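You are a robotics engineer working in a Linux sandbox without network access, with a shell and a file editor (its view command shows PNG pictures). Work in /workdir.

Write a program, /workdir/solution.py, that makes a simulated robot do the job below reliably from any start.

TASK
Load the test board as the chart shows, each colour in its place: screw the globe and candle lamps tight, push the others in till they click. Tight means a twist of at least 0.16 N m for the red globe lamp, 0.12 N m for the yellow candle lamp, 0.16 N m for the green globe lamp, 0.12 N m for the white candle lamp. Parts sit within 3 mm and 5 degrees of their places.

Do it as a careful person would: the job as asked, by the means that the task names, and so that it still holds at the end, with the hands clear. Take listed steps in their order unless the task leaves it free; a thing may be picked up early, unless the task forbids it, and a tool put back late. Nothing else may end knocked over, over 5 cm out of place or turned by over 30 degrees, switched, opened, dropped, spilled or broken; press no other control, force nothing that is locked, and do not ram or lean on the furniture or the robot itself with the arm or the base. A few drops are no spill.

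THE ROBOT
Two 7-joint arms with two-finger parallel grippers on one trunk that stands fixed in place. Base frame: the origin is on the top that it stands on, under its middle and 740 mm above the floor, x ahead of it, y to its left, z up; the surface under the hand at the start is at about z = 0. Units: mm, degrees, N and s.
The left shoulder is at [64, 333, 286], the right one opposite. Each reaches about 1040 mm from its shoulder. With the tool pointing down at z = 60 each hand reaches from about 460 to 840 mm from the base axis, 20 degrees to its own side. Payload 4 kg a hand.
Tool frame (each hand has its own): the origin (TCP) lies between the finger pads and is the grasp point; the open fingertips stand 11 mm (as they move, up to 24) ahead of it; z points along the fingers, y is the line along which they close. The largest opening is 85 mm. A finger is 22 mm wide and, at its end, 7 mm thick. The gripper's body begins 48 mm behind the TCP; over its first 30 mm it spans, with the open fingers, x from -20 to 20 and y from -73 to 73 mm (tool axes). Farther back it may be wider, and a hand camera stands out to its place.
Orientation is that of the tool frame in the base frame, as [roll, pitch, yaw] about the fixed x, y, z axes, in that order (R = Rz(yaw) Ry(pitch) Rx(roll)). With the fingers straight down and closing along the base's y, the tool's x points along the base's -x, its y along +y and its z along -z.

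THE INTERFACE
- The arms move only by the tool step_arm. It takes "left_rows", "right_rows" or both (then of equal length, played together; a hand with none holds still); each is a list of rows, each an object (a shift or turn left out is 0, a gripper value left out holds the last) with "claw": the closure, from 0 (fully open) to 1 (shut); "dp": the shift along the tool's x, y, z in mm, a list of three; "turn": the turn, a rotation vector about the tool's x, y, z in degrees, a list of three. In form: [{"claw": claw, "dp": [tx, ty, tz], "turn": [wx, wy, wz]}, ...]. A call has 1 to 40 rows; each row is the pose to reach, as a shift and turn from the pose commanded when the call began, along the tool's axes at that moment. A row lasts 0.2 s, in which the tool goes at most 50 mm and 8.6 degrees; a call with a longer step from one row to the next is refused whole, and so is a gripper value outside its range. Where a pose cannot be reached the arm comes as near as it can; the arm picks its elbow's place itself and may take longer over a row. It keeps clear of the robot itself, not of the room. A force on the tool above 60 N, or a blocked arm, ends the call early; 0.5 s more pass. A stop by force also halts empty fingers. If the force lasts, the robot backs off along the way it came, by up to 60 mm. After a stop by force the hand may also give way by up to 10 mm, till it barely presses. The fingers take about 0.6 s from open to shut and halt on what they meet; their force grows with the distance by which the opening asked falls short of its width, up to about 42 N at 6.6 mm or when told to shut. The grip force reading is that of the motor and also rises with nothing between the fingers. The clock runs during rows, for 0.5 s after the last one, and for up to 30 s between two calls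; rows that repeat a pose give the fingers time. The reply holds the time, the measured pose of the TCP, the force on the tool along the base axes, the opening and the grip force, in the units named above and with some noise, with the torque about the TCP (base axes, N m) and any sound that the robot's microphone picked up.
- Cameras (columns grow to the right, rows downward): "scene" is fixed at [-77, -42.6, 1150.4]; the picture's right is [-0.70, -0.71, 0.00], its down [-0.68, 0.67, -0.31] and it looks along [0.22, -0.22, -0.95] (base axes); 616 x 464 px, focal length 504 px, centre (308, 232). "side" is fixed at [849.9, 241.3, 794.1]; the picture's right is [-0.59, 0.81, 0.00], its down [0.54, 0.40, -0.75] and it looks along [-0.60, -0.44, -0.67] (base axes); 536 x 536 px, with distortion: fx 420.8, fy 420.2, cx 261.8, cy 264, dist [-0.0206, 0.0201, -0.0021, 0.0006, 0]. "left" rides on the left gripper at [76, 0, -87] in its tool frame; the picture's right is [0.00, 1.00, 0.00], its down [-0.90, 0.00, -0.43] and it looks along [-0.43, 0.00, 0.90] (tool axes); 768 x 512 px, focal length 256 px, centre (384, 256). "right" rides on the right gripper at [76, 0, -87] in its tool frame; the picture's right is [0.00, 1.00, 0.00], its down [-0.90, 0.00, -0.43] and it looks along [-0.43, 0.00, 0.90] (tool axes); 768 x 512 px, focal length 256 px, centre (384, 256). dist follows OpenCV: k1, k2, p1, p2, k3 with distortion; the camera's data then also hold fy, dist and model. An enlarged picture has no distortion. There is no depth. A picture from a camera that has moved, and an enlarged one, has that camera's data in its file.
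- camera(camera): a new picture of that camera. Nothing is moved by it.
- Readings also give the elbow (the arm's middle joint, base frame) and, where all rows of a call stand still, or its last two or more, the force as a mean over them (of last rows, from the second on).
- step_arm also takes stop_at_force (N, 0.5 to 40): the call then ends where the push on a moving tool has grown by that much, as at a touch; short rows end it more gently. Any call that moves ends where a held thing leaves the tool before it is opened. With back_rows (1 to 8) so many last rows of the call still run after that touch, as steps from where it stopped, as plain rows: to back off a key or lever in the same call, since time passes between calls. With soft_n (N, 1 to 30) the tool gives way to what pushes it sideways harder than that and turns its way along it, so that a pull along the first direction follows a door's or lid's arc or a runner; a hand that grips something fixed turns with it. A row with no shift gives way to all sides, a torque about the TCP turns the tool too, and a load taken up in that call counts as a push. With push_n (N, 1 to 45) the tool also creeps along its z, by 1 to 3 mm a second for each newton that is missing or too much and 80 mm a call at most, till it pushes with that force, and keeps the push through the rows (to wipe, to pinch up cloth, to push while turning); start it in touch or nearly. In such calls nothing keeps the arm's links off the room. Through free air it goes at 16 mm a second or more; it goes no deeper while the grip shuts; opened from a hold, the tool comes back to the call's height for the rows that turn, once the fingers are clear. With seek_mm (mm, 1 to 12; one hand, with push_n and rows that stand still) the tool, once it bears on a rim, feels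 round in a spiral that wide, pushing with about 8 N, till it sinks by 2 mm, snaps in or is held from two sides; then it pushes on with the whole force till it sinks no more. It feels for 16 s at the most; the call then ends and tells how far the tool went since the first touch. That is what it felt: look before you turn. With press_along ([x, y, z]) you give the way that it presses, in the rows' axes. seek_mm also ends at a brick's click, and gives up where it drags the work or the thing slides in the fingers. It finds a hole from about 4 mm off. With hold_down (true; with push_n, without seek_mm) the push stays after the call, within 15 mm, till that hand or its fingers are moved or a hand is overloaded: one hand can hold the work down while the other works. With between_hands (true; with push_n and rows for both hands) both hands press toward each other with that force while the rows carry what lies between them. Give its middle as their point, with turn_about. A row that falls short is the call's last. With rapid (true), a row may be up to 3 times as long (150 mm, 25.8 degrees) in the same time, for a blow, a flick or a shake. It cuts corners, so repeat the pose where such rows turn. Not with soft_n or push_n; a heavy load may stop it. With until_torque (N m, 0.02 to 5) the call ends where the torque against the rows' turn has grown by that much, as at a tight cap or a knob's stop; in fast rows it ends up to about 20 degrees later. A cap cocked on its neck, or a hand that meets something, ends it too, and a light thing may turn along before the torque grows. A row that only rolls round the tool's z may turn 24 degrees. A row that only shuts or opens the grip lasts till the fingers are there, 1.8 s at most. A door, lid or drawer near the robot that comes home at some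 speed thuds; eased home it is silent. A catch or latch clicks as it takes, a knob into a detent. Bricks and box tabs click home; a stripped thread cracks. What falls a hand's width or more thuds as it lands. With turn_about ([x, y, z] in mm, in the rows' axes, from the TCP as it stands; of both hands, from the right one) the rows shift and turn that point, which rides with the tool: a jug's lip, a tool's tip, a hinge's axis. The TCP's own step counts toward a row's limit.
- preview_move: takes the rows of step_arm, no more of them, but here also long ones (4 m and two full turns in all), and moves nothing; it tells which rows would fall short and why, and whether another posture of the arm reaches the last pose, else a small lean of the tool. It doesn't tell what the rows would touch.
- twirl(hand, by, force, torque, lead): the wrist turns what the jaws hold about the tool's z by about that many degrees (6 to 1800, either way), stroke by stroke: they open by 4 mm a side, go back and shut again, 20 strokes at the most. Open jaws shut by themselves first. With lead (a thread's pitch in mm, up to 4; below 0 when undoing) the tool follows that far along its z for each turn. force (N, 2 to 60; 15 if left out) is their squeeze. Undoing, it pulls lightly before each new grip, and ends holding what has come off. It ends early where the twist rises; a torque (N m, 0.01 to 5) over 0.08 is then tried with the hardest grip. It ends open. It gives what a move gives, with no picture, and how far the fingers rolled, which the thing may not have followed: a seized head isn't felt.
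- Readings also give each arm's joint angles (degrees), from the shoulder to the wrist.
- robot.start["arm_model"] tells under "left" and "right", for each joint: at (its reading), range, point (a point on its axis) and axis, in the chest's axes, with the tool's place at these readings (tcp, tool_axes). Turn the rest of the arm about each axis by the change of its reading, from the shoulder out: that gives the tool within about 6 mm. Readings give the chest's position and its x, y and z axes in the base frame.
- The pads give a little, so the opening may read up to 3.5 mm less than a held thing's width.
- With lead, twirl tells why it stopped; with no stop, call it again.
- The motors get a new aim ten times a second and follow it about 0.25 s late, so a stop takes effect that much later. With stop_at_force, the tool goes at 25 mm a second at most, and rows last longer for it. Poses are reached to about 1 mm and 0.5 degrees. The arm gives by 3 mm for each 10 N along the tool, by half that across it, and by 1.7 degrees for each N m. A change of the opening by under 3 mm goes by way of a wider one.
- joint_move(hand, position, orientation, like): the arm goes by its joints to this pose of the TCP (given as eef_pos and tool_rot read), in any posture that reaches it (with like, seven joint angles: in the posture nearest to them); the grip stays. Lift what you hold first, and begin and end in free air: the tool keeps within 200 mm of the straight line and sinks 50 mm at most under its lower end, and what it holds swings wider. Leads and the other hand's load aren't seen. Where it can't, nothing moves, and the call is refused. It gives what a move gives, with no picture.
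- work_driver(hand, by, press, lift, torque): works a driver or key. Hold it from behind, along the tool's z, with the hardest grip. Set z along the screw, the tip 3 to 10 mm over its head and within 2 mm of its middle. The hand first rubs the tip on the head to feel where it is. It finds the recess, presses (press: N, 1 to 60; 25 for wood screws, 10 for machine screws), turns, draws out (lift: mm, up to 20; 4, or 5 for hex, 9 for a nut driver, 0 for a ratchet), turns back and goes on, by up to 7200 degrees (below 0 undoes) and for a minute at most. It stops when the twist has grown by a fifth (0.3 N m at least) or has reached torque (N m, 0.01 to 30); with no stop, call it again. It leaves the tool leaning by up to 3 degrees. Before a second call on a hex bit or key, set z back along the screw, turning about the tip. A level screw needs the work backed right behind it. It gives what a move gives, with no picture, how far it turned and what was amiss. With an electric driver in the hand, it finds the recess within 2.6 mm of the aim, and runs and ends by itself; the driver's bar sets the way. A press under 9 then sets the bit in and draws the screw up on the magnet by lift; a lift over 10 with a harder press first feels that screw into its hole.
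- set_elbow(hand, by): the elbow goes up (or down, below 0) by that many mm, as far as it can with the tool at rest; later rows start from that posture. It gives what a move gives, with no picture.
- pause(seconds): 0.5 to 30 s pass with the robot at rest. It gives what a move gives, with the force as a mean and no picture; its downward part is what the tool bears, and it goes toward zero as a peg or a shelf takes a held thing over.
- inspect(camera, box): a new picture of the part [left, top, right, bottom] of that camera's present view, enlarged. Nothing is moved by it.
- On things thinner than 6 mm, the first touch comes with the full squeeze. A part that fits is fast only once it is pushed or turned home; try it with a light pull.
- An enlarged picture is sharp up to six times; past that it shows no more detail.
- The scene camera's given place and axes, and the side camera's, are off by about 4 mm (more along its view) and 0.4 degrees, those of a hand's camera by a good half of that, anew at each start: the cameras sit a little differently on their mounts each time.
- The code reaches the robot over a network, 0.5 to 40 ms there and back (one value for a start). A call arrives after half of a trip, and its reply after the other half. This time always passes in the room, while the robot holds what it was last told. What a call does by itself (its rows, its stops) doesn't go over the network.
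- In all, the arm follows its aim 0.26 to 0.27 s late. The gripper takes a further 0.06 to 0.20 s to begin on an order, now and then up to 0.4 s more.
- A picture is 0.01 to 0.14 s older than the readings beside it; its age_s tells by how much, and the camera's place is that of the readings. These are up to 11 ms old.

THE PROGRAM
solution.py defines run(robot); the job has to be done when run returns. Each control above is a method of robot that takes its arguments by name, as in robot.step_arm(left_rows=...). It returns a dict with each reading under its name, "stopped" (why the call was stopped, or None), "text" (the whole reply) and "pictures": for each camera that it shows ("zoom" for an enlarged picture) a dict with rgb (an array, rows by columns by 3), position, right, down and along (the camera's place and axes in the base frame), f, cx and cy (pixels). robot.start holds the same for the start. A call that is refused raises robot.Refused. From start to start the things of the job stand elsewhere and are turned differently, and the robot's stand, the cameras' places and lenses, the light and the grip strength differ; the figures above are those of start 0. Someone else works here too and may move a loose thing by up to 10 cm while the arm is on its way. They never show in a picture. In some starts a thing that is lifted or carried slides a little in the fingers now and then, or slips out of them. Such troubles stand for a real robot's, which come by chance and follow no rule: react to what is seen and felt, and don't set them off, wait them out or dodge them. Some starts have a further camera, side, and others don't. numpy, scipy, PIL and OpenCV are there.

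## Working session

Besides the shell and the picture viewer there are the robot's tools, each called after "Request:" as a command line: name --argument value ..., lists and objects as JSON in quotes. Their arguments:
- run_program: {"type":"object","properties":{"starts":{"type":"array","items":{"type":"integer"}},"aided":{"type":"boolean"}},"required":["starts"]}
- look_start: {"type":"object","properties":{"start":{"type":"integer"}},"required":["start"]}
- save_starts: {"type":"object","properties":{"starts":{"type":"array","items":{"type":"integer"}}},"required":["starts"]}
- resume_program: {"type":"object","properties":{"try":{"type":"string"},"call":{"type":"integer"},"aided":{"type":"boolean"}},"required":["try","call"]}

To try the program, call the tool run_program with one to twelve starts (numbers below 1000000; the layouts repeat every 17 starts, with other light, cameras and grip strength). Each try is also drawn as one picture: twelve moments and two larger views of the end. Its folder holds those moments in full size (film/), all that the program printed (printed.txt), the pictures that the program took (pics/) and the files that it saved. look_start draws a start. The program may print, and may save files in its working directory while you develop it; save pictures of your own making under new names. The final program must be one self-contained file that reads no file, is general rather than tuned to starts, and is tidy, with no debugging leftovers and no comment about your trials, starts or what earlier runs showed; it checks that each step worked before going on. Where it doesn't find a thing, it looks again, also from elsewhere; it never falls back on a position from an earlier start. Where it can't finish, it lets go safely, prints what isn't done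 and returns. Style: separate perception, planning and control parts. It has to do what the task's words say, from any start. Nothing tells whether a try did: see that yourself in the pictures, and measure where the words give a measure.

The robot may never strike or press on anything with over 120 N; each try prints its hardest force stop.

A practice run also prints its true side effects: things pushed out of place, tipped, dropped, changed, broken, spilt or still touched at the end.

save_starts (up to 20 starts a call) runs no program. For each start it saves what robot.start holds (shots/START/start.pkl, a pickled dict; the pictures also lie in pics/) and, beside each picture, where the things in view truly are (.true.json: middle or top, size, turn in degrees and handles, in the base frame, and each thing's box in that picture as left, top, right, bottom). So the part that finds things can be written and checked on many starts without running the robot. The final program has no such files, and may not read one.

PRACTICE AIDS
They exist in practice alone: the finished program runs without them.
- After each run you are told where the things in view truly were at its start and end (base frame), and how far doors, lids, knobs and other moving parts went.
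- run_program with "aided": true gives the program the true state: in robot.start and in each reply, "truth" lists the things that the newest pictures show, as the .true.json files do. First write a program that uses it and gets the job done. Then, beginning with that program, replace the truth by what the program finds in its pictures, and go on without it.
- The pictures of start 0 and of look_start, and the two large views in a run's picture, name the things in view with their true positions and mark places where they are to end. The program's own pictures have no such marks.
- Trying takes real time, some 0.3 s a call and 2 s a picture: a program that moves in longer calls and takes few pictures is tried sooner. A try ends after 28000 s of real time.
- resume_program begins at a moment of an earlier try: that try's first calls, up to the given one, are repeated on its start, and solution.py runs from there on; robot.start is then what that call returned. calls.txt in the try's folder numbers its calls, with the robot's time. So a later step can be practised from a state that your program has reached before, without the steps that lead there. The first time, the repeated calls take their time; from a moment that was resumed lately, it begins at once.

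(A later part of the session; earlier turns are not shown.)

View /workdir/runs/021_start111/film.png

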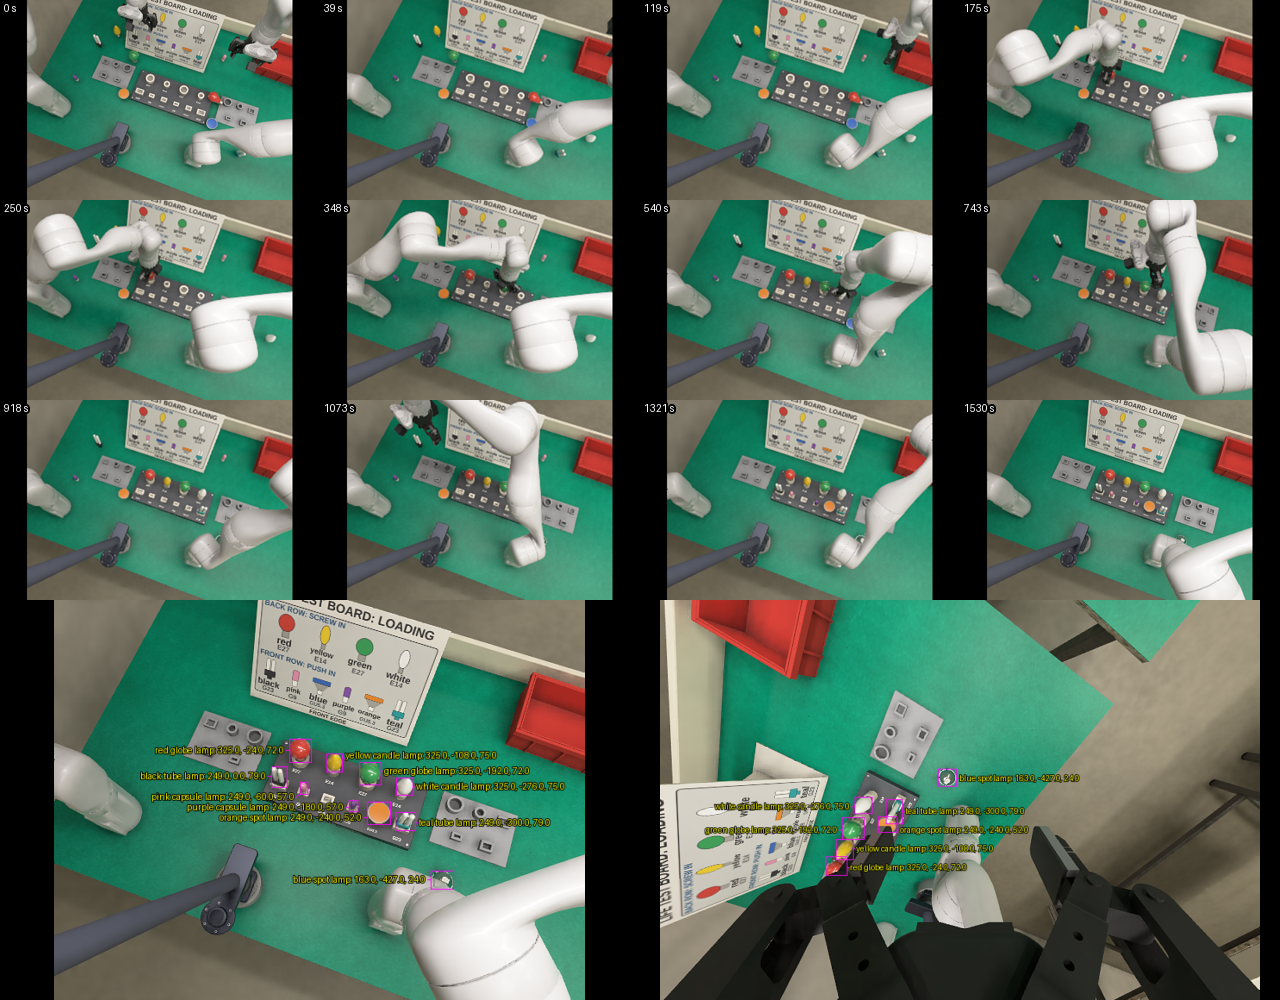

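```bash
cd /workdir; wc -l src/*.py; cat src/00_base.py src/10_shapes.py src/15_world.py src/20_view.py
```

```text
   183 src/00_base.py
   224 src/10_shapes.py
    91 src/15_world.py
   124 src/20_view.py
   183 src/22_search.py
   213 src/24_fit.py
    97 src/26_lamps.py
    94 src/28_measure.py
    15 src/40_head.py
   102 src/41_arm.py
   112 src/42_route.py
    93 src/44_looks.py
   156 src/46_grasps.py
   124 src/48_sockets.py
   192 src/60_control.py
   222 src/70_scout.py
   269 src/74_loader.py
    48 src/78_run.py
  2542 total
"""Loads a lamp test board as its chart shows, with two arms and their hand cameras.

Parts of this file: geometry and the shapes of things, perception, planning, control, the job.
Lengths are in mm, angles in degrees, and a pose is a 4 x 4 matrix in the robot's base frame.
"""
import collections
import contextlib
import copy
import functools
import heapq
import itertools
from dataclasses import dataclass, field, replace

import cv2
import numpy as np
from scipy import ndimage
from scipy.optimize import least_squares
from scipy.spatial import ConvexHull
from scipy.spatial.transform import Rotation

# ======================================================================================
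# Geometry
# ======================================================================================

X_AXIS, Y_AXIS, UP = np.eye(3)
SIDES = ("left", "right")


def first(pair):
    return pair[0]


def norm(v):
    return np.linalg.norm(v, axis=-1)


def unit(v):
    return v / np.maximum(norm(v), 1e-9)[..., None]


def wrap(angle, period=360.0):
    return (angle + period / 2) % period - period / 2


def heading(v):
    return np.degrees(np.arctan2(v[..., 1], v[..., 0]))


def angle_between(a, b):
    return np.degrees(np.arccos(np.clip((unit(a) * unit(b)).sum(-1), -1, 1)))


def pose(position=(0, 0, 0), axes=np.eye(3)):
    result = np.eye(4)
    result[:3, :3], result[:3, 3] = axes, position
    return result


def turn(vector, about=(0, 0, 0)):
    """The turn by a rotation vector about a point."""
    axes = cv2.Rodrigues(np.radians(np.asarray(vector, float)))[0]
    return pose(about - axes @ about, axes)


def turn_vector(T):
    return Rotation.from_matrix(T[:3, :3]).as_rotvec(degrees=True)


def unwound(vectors):
    """A series of rotation vectors that goes on smoothly where it passes half a turn."""
    series = [np.zeros(3)]
    for v in vectors:
        series.append(min((v, v - 360 * unit(v)), key=lambda w: norm(w - series[-1])))
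    return series[1:]


def swing(a, b):
    """Rotation vector of the smallest turn that takes direction a to b."""
    axis = np.cross(a, b)
    return unit(axis if norm(axis) > 1e-9 else np.cross(a, (0.3, 0.5, 0.8))) * angle_between(a, b)


def flat_pose(x, y, yaw=0.0, z=0.0):
    return pose((x, y, z)) @ turn(UP * yaw)


def raised(T, height):
    return pose(UP * height) @ T


def inverse(T):
    return pose(-T[:3, 3] @ T[:3, :3], T[:3, :3].T)


def place(T, points):
    """Points given in the frame T (or in each of a stack of frames), in the outer frame."""
    points = np.asarray(points, float)
    shift = T[..., :3, 3]
    return points @ np.swapaxes(T[..., :3, :3], -1, -2) + (shift if points.ndim == 1 else shift[..., None, :])


def grid(*axes):
    return np.stack(np.meshgrid(*axes, indexing="ij"), -1).reshape(-1, len(axes)).astype(float)


def spaced(low, high, step):
    return np.linspace(low, high, int(np.ceil((high - low) / step)) + 1)


@dataclass(eq=False)
class Solid:
    """A box or a cylinder along its z, grown all round by a radius."""
    pose: np.ndarray
    half: tuple
    radius: float = 0.0
    round: bool = False

    def moved(self, T):
        return Solid(T @ self.pose, self.half, self.radius, self.round)

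    def grown(self, margin):
        return replace(self, radius=self.radius + margin)

    def distance(self, points):
        local = np.abs((points - self.pose[:3, 3]) @ self.pose[:3, :3])
        if self.round:
            beyond = np.stack([norm(local[..., :2]) - self.half[0], local[..., 2] - self.half[2]], -1)
        else:
            beyond = local - self.half
        return norm(np.maximum(beyond, 0)) + np.minimum(beyond.max(-1), 0) - self.radius

    def corners(self):
        """Points whose convex hull is the solid, or a little more."""
        if self.round or self.radius:
            around = np.radians(np.arange(0, 360, 22.5))
            r, h = self.half[0] + self.radius, self.half[2] + 0.7 * self.radius
            return place(self.pose, [(r * np.cos(a), r * np.sin(a), z) for a in around for z in (-h, h)])
        return place(self.pose, grid(*[(-h, h) for h in self.half]))


def box(x, y, z):
    """The box between two bounds on each axis."""
    bounds = np.array([x, y, z], float)
    return Solid(pose(bounds.mean(1)), tuple(np.ptp(bounds, axis=1) / 2))


def cylinder(radius, z, x=0.0, y=0.0):
    return Solid(pose((x, y, np.mean(z))), (radius, radius, np.ptp(z) / 2), round=True)


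def rod(a, b, radius):
    along = np.subtract(b, a)
    return Solid(pose(np.add(a, b) / 2) @ turn(swing(UP, along)), (0, 0, norm(along) / 2), radius)


class Obstacles:
    """A set of solids that tells how far points are from them."""

    def __init__(self, solids):
        self.solids = list(solids)
        centres = np.array([s.pose[:3, 3] for s in self.solids]).reshape(-1, 3)
        reach = np.array([np.abs(s.pose[:3, :3]) @ s.half + s.radius for s in self.solids]).reshape(-1, 3)
        self.low, self.high = centres - reach, centres + reach

    def distance(self, points, limit=30.0):
        """The distance of each point from the nearest solid, up to a limit."""
        flat = points.reshape(-1, 3)
        result = np.full(len(flat), float(limit))
        x, y, z = np.ascontiguousarray(flat.T)
        near = (self.low - limit < flat.max(0)).all(1) & (self.high + limit > flat.min(0)).all(1)
        for i in np.flatnonzero(near):
            low, high = self.low[i] - limit, self.high[i] + limit
            close = np.flatnonzero((z < high[2]) & (y > low[1]) & (y < high[1]) & (x > low[0]) & (x < high[0]))
            if len(close):
                result[close] = np.minimum(result[close], self.solids[i].distance(flat[close]))
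        return result.reshape(points.shape[:-1])

    def hides(self, eye, points):
        """Whether a solid lies between an eye (or each of a column of eyes) and each of the points."""
        shares = np.linspace(0, 1, 60)[1:-1, None] ** 1.5
        return (self.distance(points[..., None, :] + shares * (eye - points)[..., None, :], 1.0) < 0).any(-1)


# ======================================================================================
# The shapes of the lamps, of the things around them and of the robot's hands
# ======================================================================================

@dataclass(eq=False)
class Piece:
    """A convex piece of a lamp. Its finish is a colour's name, or "own" for the lamp's colour."""
    finish: str
    corners: np.ndarray
    solids: list

    def hull(self):
        return ConvexHull(self.corners)

    def contains(self, points):
        return (points @ self.hull.equations[:, :3].T + self.hull.equations[:, 3]).max(1) < 0


def lathed(finish, profile, x=0.0):
    """A round piece, given by (height, radius) pairs."""
    around = np.radians(np.arange(0, 360, 10))
    corners = np.array([(x + r * np.cos(a), r * np.sin(a), z) for z, r in profile for a in around])
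    heights, radii = np.transpose(profile)
    cuts = spaced(heights[0], heights[-1], 9.0 if np.ptp(radii) > 5 else 100.0)
    solids = [cylinder(np.interp(np.linspace(a, b, 5), heights, radii).max(), (a, b), x)
              for a, b in zip(cuts, cuts[1:])]
    return Piece(finish, corners, solids)


def block(finish, length, width, heights, x=0.0, rounding=0.0):
    solid = box((x - length / 2, x + length / 2), (-width / 2, width / 2), heights)
    outward = unit(grid(*[(0, 1, 2)] * 3)[1:]) if rounding else np.zeros((1, 3))
    corners = (solid.half + rounding * (outward - 1)) * grid(*[(-1, 1)] * 3)[:, None]
    return Piece(finish, place(solid.pose, corners.reshape(-1, 3)), [solid])


@dataclass(eq=False)
class Hold:
    """Where the jaws can close on a lamp."""
    width: float
    heights: tuple              # along the lamp, the best first
    directions: tuple = ()      # from the lamp's x, where its shape sets them
    flat: bool = False          # whether the jaws turn the lamp until its flats lie on them
    cost: float = 0.0

    @property
    def on_base(self):
        """Whether it is on the part that goes into the socket, and so only good for moving the lamp aside."""
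        return self.heights[0] < 20


@dataclass(eq=False)
class Kind:
    """A type of lamp. Its frame starts at the tip of its base: z runs to its top, x along its plug."""
    name: str
    colours: tuple
    pieces: list
    holds: list
    socket_top: float
    socket_half: tuple      # outer half sizes of the socket, across and along the board
    lead: float = 0.0       # of its thread; 0 for a lamp that is pushed in
    tight: float = 0.0      # the least twist that counts as tight, N m
    plug_top: float = 0.0   # of a round lamp whose turn shows only in its plug
    lying_tilt: float = 90.0
    steady: bool = False    # whether it stays standing when it is put down

    def corners(self):
        return np.vstack([piece.corners for piece in self.pieces])

    def length(self):
        return self.corners[:, 2].max()

    def heart(self):
        """The middle of the largest piece that has the lamp's colour."""
        own = max((p.corners for p in self.pieces if p.finish == "own"), key=lambda c: np.ptp(c, axis=0).prod())
        return UP * (0.6 * own[:, 2].min() + 0.4 * own[:, 2].max())

    def solids(self):
        return [solid for piece in self.pieces for solid in piece.solids]

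    def surface(self):
        """Points spread evenly over its surface, with the outward direction and the finish at each."""
        random, parts = np.random.default_rng(0), []
        for piece in self.pieces:
            triangles = piece.corners[piece.hull.simplices]
            areas = norm(np.cross(triangles[:, 1] - triangles[:, 0], triangles[:, 2] - triangles[:, 0])) / 2
            picked = random.choice(len(areas), int(areas.sum() / 2), p=areas / areas.sum())
            points = np.einsum("nk,nkj->nj", random.dirichlet((1, 1, 1), len(picked)), triangles[picked])
            normals = piece.hull.equations[picked, :3]
            bare = ~np.any([other.contains(points + 0.5 * normals) for other in self.pieces], axis=0)
            parts.append((points[bare], normals[bare], np.full(bare.sum(), piece.finish, object)))
        points, normals, finishes = map(np.concatenate, zip(*parts))
        picked, distance = [], np.full(len(points), np.inf)
        while len(picked) < 160:
            picked.append(distance.argmax())
            distance = np.minimum(distance, norm(points - points[picked[-1]]))
        return points[picked], normals[picked], finishes[picked]

    def skin(self):
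        """Points for collision checks."""
        return np.vstack([self.surface[0], self.corners[::7]])


GLOBE = Kind(
    "globe", ("red", "green"),
    [lathed("metal", [(0, 4.5), (1.5, 5.5), (4, 9), (7, 12), (8.5, 13), (26, 13)]),
     lathed("own", [(26, 13), (32, 13.7)]),
     lathed("own", [(32, 13.7), (40, 15.5)]),
     lathed("own", [(40, 15.5), (47, 19)]),
     lathed("own", [(47, 19), (55, 22.7), (59.5, 24), (64, 24.2), (69.5, 23), (74.5, 20.9), (79.5, 17.5),
                    (85, 11.3), (87.3, 5.5), (88, 0.1)])],
    holds=[Hold(48.5, (63.5,)), Hold(26, (15,), cost=2)],
    socket_top=50.0, socket_half=(21, 21), lead=3.6, tight=0.16, lying_tilt=78.0)
CANDLE = Kind(
    "candle", ("yellow", "white"),
    [lathed("metal", [(0, 3), (3, 4.3), (6, 6.3), (8, 6.9), (23, 6.9)]),
     lathed("own", [(23, 8.2), (29, 10.3)]),
     lathed("own", [(29, 10.3), (37, 15), (44, 17), (50, 17.5), (58, 17), (66, 15.2), (75, 12.2), (84.3, 8.4),
                    (91.2, 4.8), (93.6, 3.1), (94.5, 0.5)])],
    holds=[Hold(34.5, (51,)), Hold(13.8, (11, 6), cost=2)],
    socket_top=49.0, socket_half=(15, 15), lead=2.8, tight=0.12, lying_tilt=96.0)
TUBE = Kind(
    "tube", ("black", "teal"),
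    [block("own", 15.6, 12.3, (0, 16)), block("own", 32, 17.6, (16, 36.5), rounding=3.8)]
    + [lathed("white", [(36.3, 6.05), (95, 6.05), (98, 5.3), (100.2, 3.1), (101, 0.1)], x) for x in (-7.2, 7.2)],
    holds=[Hold(12.4, (78, 60), (90, 270), flat=True), Hold(27, (78, 60), (0, 180), cost=0.5),
           Hold(32.4, (33,), (0, 180), flat=True, cost=0.5), Hold(15.6, (-2,), (0, 180), flat=True, cost=2)],
    socket_top=43.5, socket_half=(12, 19), lying_tilt=93.0, steady=True)
CAPSULE = Kind(
    "capsule", ("pink", "purple"),
    [block("white", 13, 5, (0, 12.5)), lathed("white", [(12.5, 8.4), (24, 8.4)]),
     lathed("own", [(24, 8), (50, 8), (53.5, 7.3), (56.2, 5.2), (57.6, 2.6), (58, 0.1)])],
    holds=[Hold(16.4, (41, 46))], socket_top=40.6, socket_half=(9, 13), plug_top=12.0)
SPOT = Kind(
    "spot", ("blue", "orange"),
    [block("metal", 1.6, 1.6, (0, 7), x) for x in (-2.65, 2.65)]
    + [block("white", 15.6, 9.8, (7.4, 18)), lathed("mirror", [(17.8, 9.3), (25.6, 16.9), (34, 21.4), (39.5, 24)]),
       lathed("own", [(39.5, 25.1), (46.4, 25.1)]), lathed("metal", [(46.4, 25), (47, 25)]),
       lathed("own", [(47, 22.3), (47.1, 22.3)])],
    holds=[Hold(48.3, (43.5,), tuple(range(15, 360, 30)), flat=True)],
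    socket_top=43.0, socket_half=(11, 14), plug_top=17.0, lying_tilt=64.0)
KINDS = (GLOBE, CANDLE, SPOT, CAPSULE, TUBE)
TWIN = {a: b for kind in KINDS for a, b in (kind.colours, kind.colours[::-1])}     # the other colour of the same kind

# The board's frame: x from its front row to its back row, y to the left along the rows.
BOARD_HALF, BOARD_TOP = (80.0, 187.5), 22.0
SEAT_HEIGHT = 28.0      # of the tip of a lamp that is home
THREAD_TURNS = 3.0      # from where a thread takes to where it is home
SOCKETS = ([(kind, -38.0, 150.0 - 60 * i) for i, kind in enumerate((TUBE, CAPSULE, SPOT, CAPSULE, SPOT, TUBE))]
           + [(kind, 38.0, 126.0 - 84 * i) for i, kind in enumerate((GLOBE, CANDLE, GLOBE, CANDLE))])
BOARD_SOLIDS = [box((-BOARD_HALF[0], BOARD_HALF[0]), (-BOARD_HALF[1], BOARD_HALF[1]), (0, BOARD_TOP))]
SOCKET_SOLIDS = [cylinder(k.socket_half[0], (BOARD_TOP, k.socket_top), x, y) if k.lead else
                 box((x - k.socket_half[0], x + k.socket_half[0]), (y - k.socket_half[1], y + k.socket_half[1]),
                     (BOARD_TOP, k.socket_top)) for k, x, y in SOCKETS]

# The chart is an A3 sheet on a slanted stand. On the sheet x runs up the slope and y to the left.
SHEET = pose((-97, 0, 0)) @ turn(Y_AXIS * -60)
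SHEET_X, SHEET_HALF_WIDTH = (4.0, 308.0), 210.0
CHART_SOLIDS = [box(SHEET_X, (-210, 210), (-70, 1)).moved(SHEET), box((-15, 105), (-210, 210), (0, 140))]
CHART_CELLS = ([({TUBE: 86.0, CAPSULE: 102.0, SPOT: 107.0}[kind], y * 1.067) for kind, _, y in SOCKETS[:6]]
               + [(221.0, y * 1.067) for _, _, y in SOCKETS[6:]])      # the drawing for each socket

CARRIER_HALF, CARRIER_TOP = (66.0, 92.0), 6.0
CARRIER_HOLDERS = ((37, -60, 20), (37, 0, 14), (37, 60, 20), (-34, -35, 14), (-34, 35, 14))
CARRIER_SOLIDS = ([box((-66, 66), (-92, 92), (0, CARRIER_TOP))]
                  + [box((x - r, x + r), (y - r, y + r), (0, 25)) for x, y, r in CARRIER_HOLDERS])
CRATE_HALF, CRATE_TOP = (85.0, 130.0), 90.0
CRATE_SOLIDS = [box((-85, 85), (-130, 130), (0, CRATE_TOP))]

# The trunk's post stands at the origin. The bench has a low back board, and walls may stand beside it.
POST_SOLIDS = [cylinder(51, (0, 38)), box((-46, 46), (-32, 32), (30, 58)), cylinder(30, (50, 90)),
               box((-115, 67), (-31, 31), (83, 104)), rod((-3, 0, 100), (-180, 0, 500), 24)]
BENCH_X, BENCH_HALF_WIDTH = (-100.0, 725.0), 650.0

PAD_HALF_WIDTH, PAD_LENGTH, FULL_OPENING = 11.0, 37.5, 85.0
PALM = box((-20, 20), (-36, 36), (-80, -48))
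HAND_CAMERA = pose((76, 0, -87), np.array([(0, 1, 0), (-0.9026, 0, -0.4304), (-0.4304, 0, 0.9026)]).T)
HAND_PICTURE, HAND_FOCAL = np.array([768, 512]), 256.0


def fingertip(opening):
    """How far the fingertips stand ahead of the TCP."""
    return np.sqrt(57.0 ** 2 - (opening / 2 - 4.5) ** 2) - 32.3


def hand_parts(opening):
    """The hand as prisms in the tool frame: (x bounds, outline in y and z). The two pads come first."""
    t, h = fingertip(opening), opening / 2
    finger = [(11.0, [(h, t), (h + 7, t), (h + 7, t - PAD_LENGTH), (h, t - PAD_LENGTH)]),
              (8.0, [(h + 7, t - 5), (h + 13, t - 8), (h + 14, t - 38), (h + 7, t - 38)]),
              (19.5, [(h + 1, t - 39), (h + 13, t - 39), (19, -88), (7, -88)]),
              (14.0, [(h + 7, t - 38), (h + 20, t - 40), (h + 32, t - 52), (68 + h / 8, -68 - h / 5),
                      (64, -100), (30, -100)])]
    parts = [((-x, x), np.multiply(outline, (side, 1))) for x, outline in finger for side in (1, -1)]
    for x, y, z in (((-20, 20), 36, (-50, -80)), ((-39, 39), 39, (-75, -140)), ((-62, -39), 20, (-80, -125))):
        parts.append((x, np.array([(-y, z[0]), (y, z[0]), (y, z[1]), (-y, z[1])], float)))
    return parts


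@functools.lru_cache(maxsize=None)
def hand_points(opening):
    """Points on the surface of the hand, its camera and the wrist, for collision checks."""
    mounts = [((58, 96), 18, (-76, -116)), ((39, 60), 12, (-100, -135)), ((35, 80), 47, (-138, -180))]
    mounts = [(x, np.array([(-y, z[0]), (y, z[0]), (y, z[1]), (-y, z[1])], float)) for x, y, z in mounts]
    points = []
    for i, (x, outline) in enumerate(hand_parts(opening) + mounts):
        step = 6.0 if i < 4 else 13.0
        rim = np.vstack([np.linspace(a, b, int(norm(b - a) / step) + 1, endpoint=False)
                         for a, b in zip(outline, np.roll(outline, -1, 0))])
        face = [p for p in grid(*[spaced(a, b, step) for a, b in zip(outline.min(0), outline.max(0))])
                if cv2.pointPolygonTest(outline.astype(np.float32), tuple(p), True) > 3]
        points += [(a, *p) for a in spaced(*x, step + 2) for p in rim] + [(a, *p) for a in x for p in face]
    around = np.radians(np.arange(0, 360, 24))
    points += [(45 * np.cos(a), 45 * np.sin(a), -z) for a in around for z in range(140, 270, 20)]
    return np.array(points)


FEW_TRIES, MANY_TRIES, MOST_TRIES = 3, 6, 10     # setbacks with one lamp


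@dataclass(eq=False)
class Lamp:
    kind: Kind
    colour: str
    pose: np.ndarray = None     # None while its place is not known
    last_seen: np.ndarray = None
    socket: int = None
    threaded: bool = False      # whether its thread has taken in its socket
    felt_home: bool = False     # whether it has clicked in or got tight
    done: bool = False
    blocked: bool = False       # whether no way to move it was found with the other lamps where they are
    tries: int = 0

    def __str__(self):
        return f"{self.colour} {self.kind.name} lamp"

    @property
    def points(self):
        return place(self.pose, self.kind.surface[0][:40])

    def lose(self, position=None):
        """Forgets its pose, and keeps the place near which to look for it."""
        self.last_seen = place(self.pose, self.kind.heart) if position is None else position
        self.pose, self.threaded, self.done = None, False, False


def stands(T):
    return T[2, 2] > 0.99


def straightened(T, about):
    """A pose that is nearly upright made exactly so; any other pose as it is."""
    return turn(swing(T[:3, 2], UP), place(T, about)) @ T if stands(T) else T


@dataclass(eq=False)
class World:
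    """What is known about the things on the bench."""
    columns: list               # the solids on which the arms stand
    board: np.ndarray = None
    chart: np.ndarray = None
    crate: np.ndarray = None
    carriers: list = field(default_factory=list)
    lamps: list = field(default_factory=lambda: [Lamp(k, colour) for k in KINDS for colour in k.colours])

    def seat(self, lamp):
        """The pose of a lamp that is home in its socket."""
        _, x, y = SOCKETS[lamp.socket]
        return self.board @ flat_pose(x, y, 90, SEAT_HEIGHT)

    def twin(self, lamp):
        return next(other for other in self.lamps if other.colour == TWIN[lamp.colour])

    def height_in_socket(self, lamp):
        """How far a lamp that stands in its own socket is above its seat; None if it is elsewhere."""
        offset = lamp.pose[:3, 3] - self.seat(lamp)[:3, 3]
        inside = norm(offset[:2]) < 5 and lamp.pose[2, 3] < lamp.kind.socket_top - 4 and lamp.pose[2, 2] > 0.97
        return offset[2] if inside else None

    def is_early(self, lamp):
        """Whether a lamp is one to push in while there are still lamps to screw in."""
        return not lamp.kind.lead and any(other.kind.lead and not other.done and other.tries < MANY_TRIES
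                                          and not other.blocked for other in self.lamps)

    def lies_by_threads(self, lamp):
        """Whether a lamp lies where it would be hard to get at once the threaded sockets are loaded."""
        threads = place(self.board, [(x, y, 0) for kind, x, y in SOCKETS if kind.lead])
        return not stands(lamp.pose) and norm((lamp.points[:, None] - threads)[..., :2]).min() < 110

    def solids(self, without=(), socket=None, board=True):
        """All solids on the bench, leaving out some lamps, the socket with a number, or the whole board."""
        sockets = [solid for i, solid in enumerate(SOCKET_SOLIDS) if i != socket]
        things = [(self.board if board else None, BOARD_SOLIDS + sockets)]
        things += [(self.chart, CHART_SOLIDS), (self.crate, CRATE_SOLIDS)]
        things += [(carrier, CARRIER_SOLIDS) for carrier in self.carriers]
        things += [(lamp.pose, lamp.kind.solids) for lamp in self.lamps if lamp not in without]
        return POST_SOLIDS + [solid.moved(T) for T, solids in things if T is not None for solid in solids]

    def surroundings(self):
        """The bench itself, the space beyond its left end, and space in which things not yet found may be."""
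        solids = [box((-500, 1500), (-2000, 2000), (-100, 0)), box((BENCH_X[1], 800), (-2000, 2000), (0, 100))]
        if self.board is not None:
            solids.append(box((-500, 1500), self.board[1, 3] + BENCH_HALF_WIDTH + np.array([50, 500]), (0, 1500)))
        if self.chart is None:
            solids.append(box((440, 800), (-2000, 2000), (0, 270)))
        return solids


# ======================================================================================
# Perception: pictures
# ======================================================================================

# Each pixel gets one of these labels. Hues: (from, to, least saturation), with the bench's mat at MAT_HUE.
MAT_HUE, MAT_VALUE = 160.0, 0.5
HUES = {"red": (-12, 15, 0.4), "orange": (16, 39, 0.3), "yellow": (39, 66, 0.35), "green": (90, 146, 0.3),
        "mat": (146, 173, 0.25), "teal": (173, 203, 0.3), "blue": (205, 245, 0.18), "purple": (252, 305, 0.2),
        "pink": (312, 348, 0.13)}
LABEL = {name: i for i, name in enumerate(("hidden", "grey", "white", "black", *HUES, "known"))}


def weights(default=0.0, **by_label):
    """A table of values by label. Hidden pixels count nothing."""
    return np.array([0.0] + [by_label.get(name, default) for name in list(LABEL)[1:]], np.float32)


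def to_hsv(rgb):
    return cv2.cvtColor(rgb.astype(np.float32), cv2.COLOR_RGB2HSV)


def camera_pose(picture):
    return pose(picture["position"], np.transpose([picture[k] for k in ("right", "down", "along")]))


@dataclass(eq=False)
class Optics:
    """What has been learnt about a camera: how it sits on its mount, and its colours."""
    mount: np.ndarray       # its given pose on the tool, or in the room
    correction: np.ndarray = field(default_factory=lambda: np.eye(4))
    gains: np.ndarray = field(default_factory=lambda: np.full(3, 1 / 255, np.float32))
    hue_shift: float = 0.0

    def balance(self, pictures):
        """Sets the gains so that pale things on the mat are neutral and the mat has its usual hue and brightness."""
        rgb = np.vstack([picture[::4, ::4] for picture in pictures]) / 255
        hue, saturation, value = np.moveaxis(to_hsv(rgb), -1, 0)
        mat = (np.abs(hue - MAT_HUE) < 22) & (saturation > 0.35) & (value > 0.2)
        if mat.mean() < 0.01:
            return
        level = np.median(value[mat])
        pale = (saturation < 0.25) & (value > level) & (value < 0.97) & (ndimage.uniform_filter(1.0 * mat, 15) > 0.45)
        white = np.median(rgb[pale] / rgb[pale][:, 1:2], axis=0) if pale.sum() > 30 else np.ones(3)
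        self.gains = (MAT_VALUE / level / white / 255).astype(np.float32)
        self.hue_shift = MAT_HUE - np.median(to_hsv(rgb / white)[mat][:, 0])

    def labels(self, rgb):
        hue, saturation, value = np.moveaxis(to_hsv(cv2.GaussianBlur(rgb * self.gains, (0, 0), 0.7)), -1, 0)
        hue = hue + self.hue_shift * (np.abs(hue - MAT_HUE) < 50)
        hue = np.where(hue > 348, hue - 360, hue)
        labels = np.full(hue.shape, LABEL["grey"], np.uint8)
        for name, (low, high, least) in HUES.items():
            labels[(hue >= low) & (hue < high) & (saturation > least)] = LABEL[name]
        mat = (labels == LABEL["mat"]).astype(np.float32)
        light = (cv2.blur(value * mat, (151, 151)) + 0.02 * MAT_VALUE) / (cv2.blur(mat, (151, 151)) + 0.02)
        labels[(labels == LABEL["grey"]) & (value > 1.33 * light)] = LABEL["white"]
        labels[(value < 0.58 * light) & (value * saturation < 0.065)] = LABEL["black"]
        return labels


class View:
    """A picture with its camera's pose. Fingers and arms in front of the scene are labelled as hidden."""

    def __init__(self, picture, optics, arms=(), tool=np.eye(4), opening=None):
        self.rgb, self.optics, self.tool = picture["rgb"], optics, tool
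        self.focal, self.centre = picture["f"], np.array([picture["cx"], picture["cy"]]) - 0.5
        self.size = np.array(self.rgb.shape[1::-1])
        shapes = [solid.corners() for solid in arms]
        for bounds, outline in () if opening is None else hand_parts(opening):
            shapes.append(place(tool, [(x, *p) for x in bounds for p in outline]))
        self.covered = self.stencil(shapes, grow=0.012 * self.focal)
        self.marked = None      # the labels without what the fixtures account for

    @property
    def pose(self):
        return self.tool @ self.optics.mount @ self.optics.correction

    @property
    def eye(self):
        return self.pose[:3, 3]

    def labels(self):
        return self.optics.labels(self.rgb) * ~self.covered

    def forget_labels(self):
        self.marked = None
        vars(self).pop("labels", None)

    def project(self, points):
        local = place(inverse(self.pose), points)
        return self.centre + self.focal * local[..., :2] / np.maximum(local[..., 2:], 1e-3)

    def pixel_size(self, point):
        """How many mm one pixel spans at a point."""
        return max((point - self.eye) @ self.pose[:3, 2], 1.0) / self.focal

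    def stencil(self, shapes, grow=0.0):
        """The pixels that convex shapes, each given by its corners, would cover."""
        mask = np.zeros(self.rgb.shape[:2], np.uint8)
        for corners in shapes:
            corners = corners[place(inverse(self.pose), corners)[:, 2] > 5]
            if len(corners) > 2:
                hull = cv2.convexHull(np.round(np.clip(self.project(corners), -2e4, 2e4)).astype(np.int32))
                cv2.fillConvexPoly(mask, hull, 1)
                if grow:
                    cv2.polylines(mask, [hull], True, 1, int(2 * grow) + 1)
        return mask > 0

    def lookup(self, pixels, image=None):
        """The labels (or the values of another image) at pixels; 0 outside the picture."""
        image = self.labels if image is None else image
        u, v = np.moveaxis(np.floor(np.clip(pixels, -9, 9999) + 0.5).astype(np.int32), -1, 0)
        inside = (u >= 0) & (v >= 0) & (u < self.size[0]) & (v < self.size[1])
        return image[v * inside, u * inside] * inside

    def tones(self, pixels):
        """Colours at rows of pixels, as brightness and two chroma values that shadows change little."""
        rgb = cv2.remap(self.rgb, pixels.astype(np.float32), None, cv2.INTER_LINEAR) * self.optics.gains
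        total = rgb.sum(-1, keepdims=True) + 0.25
        chroma = rgb @ np.array([(1.3, -1.3, 0), (-1.0, -1.0, 2.0)]).T / total
        return np.concatenate([0.8 * np.sqrt(total), chroma], -1)
```

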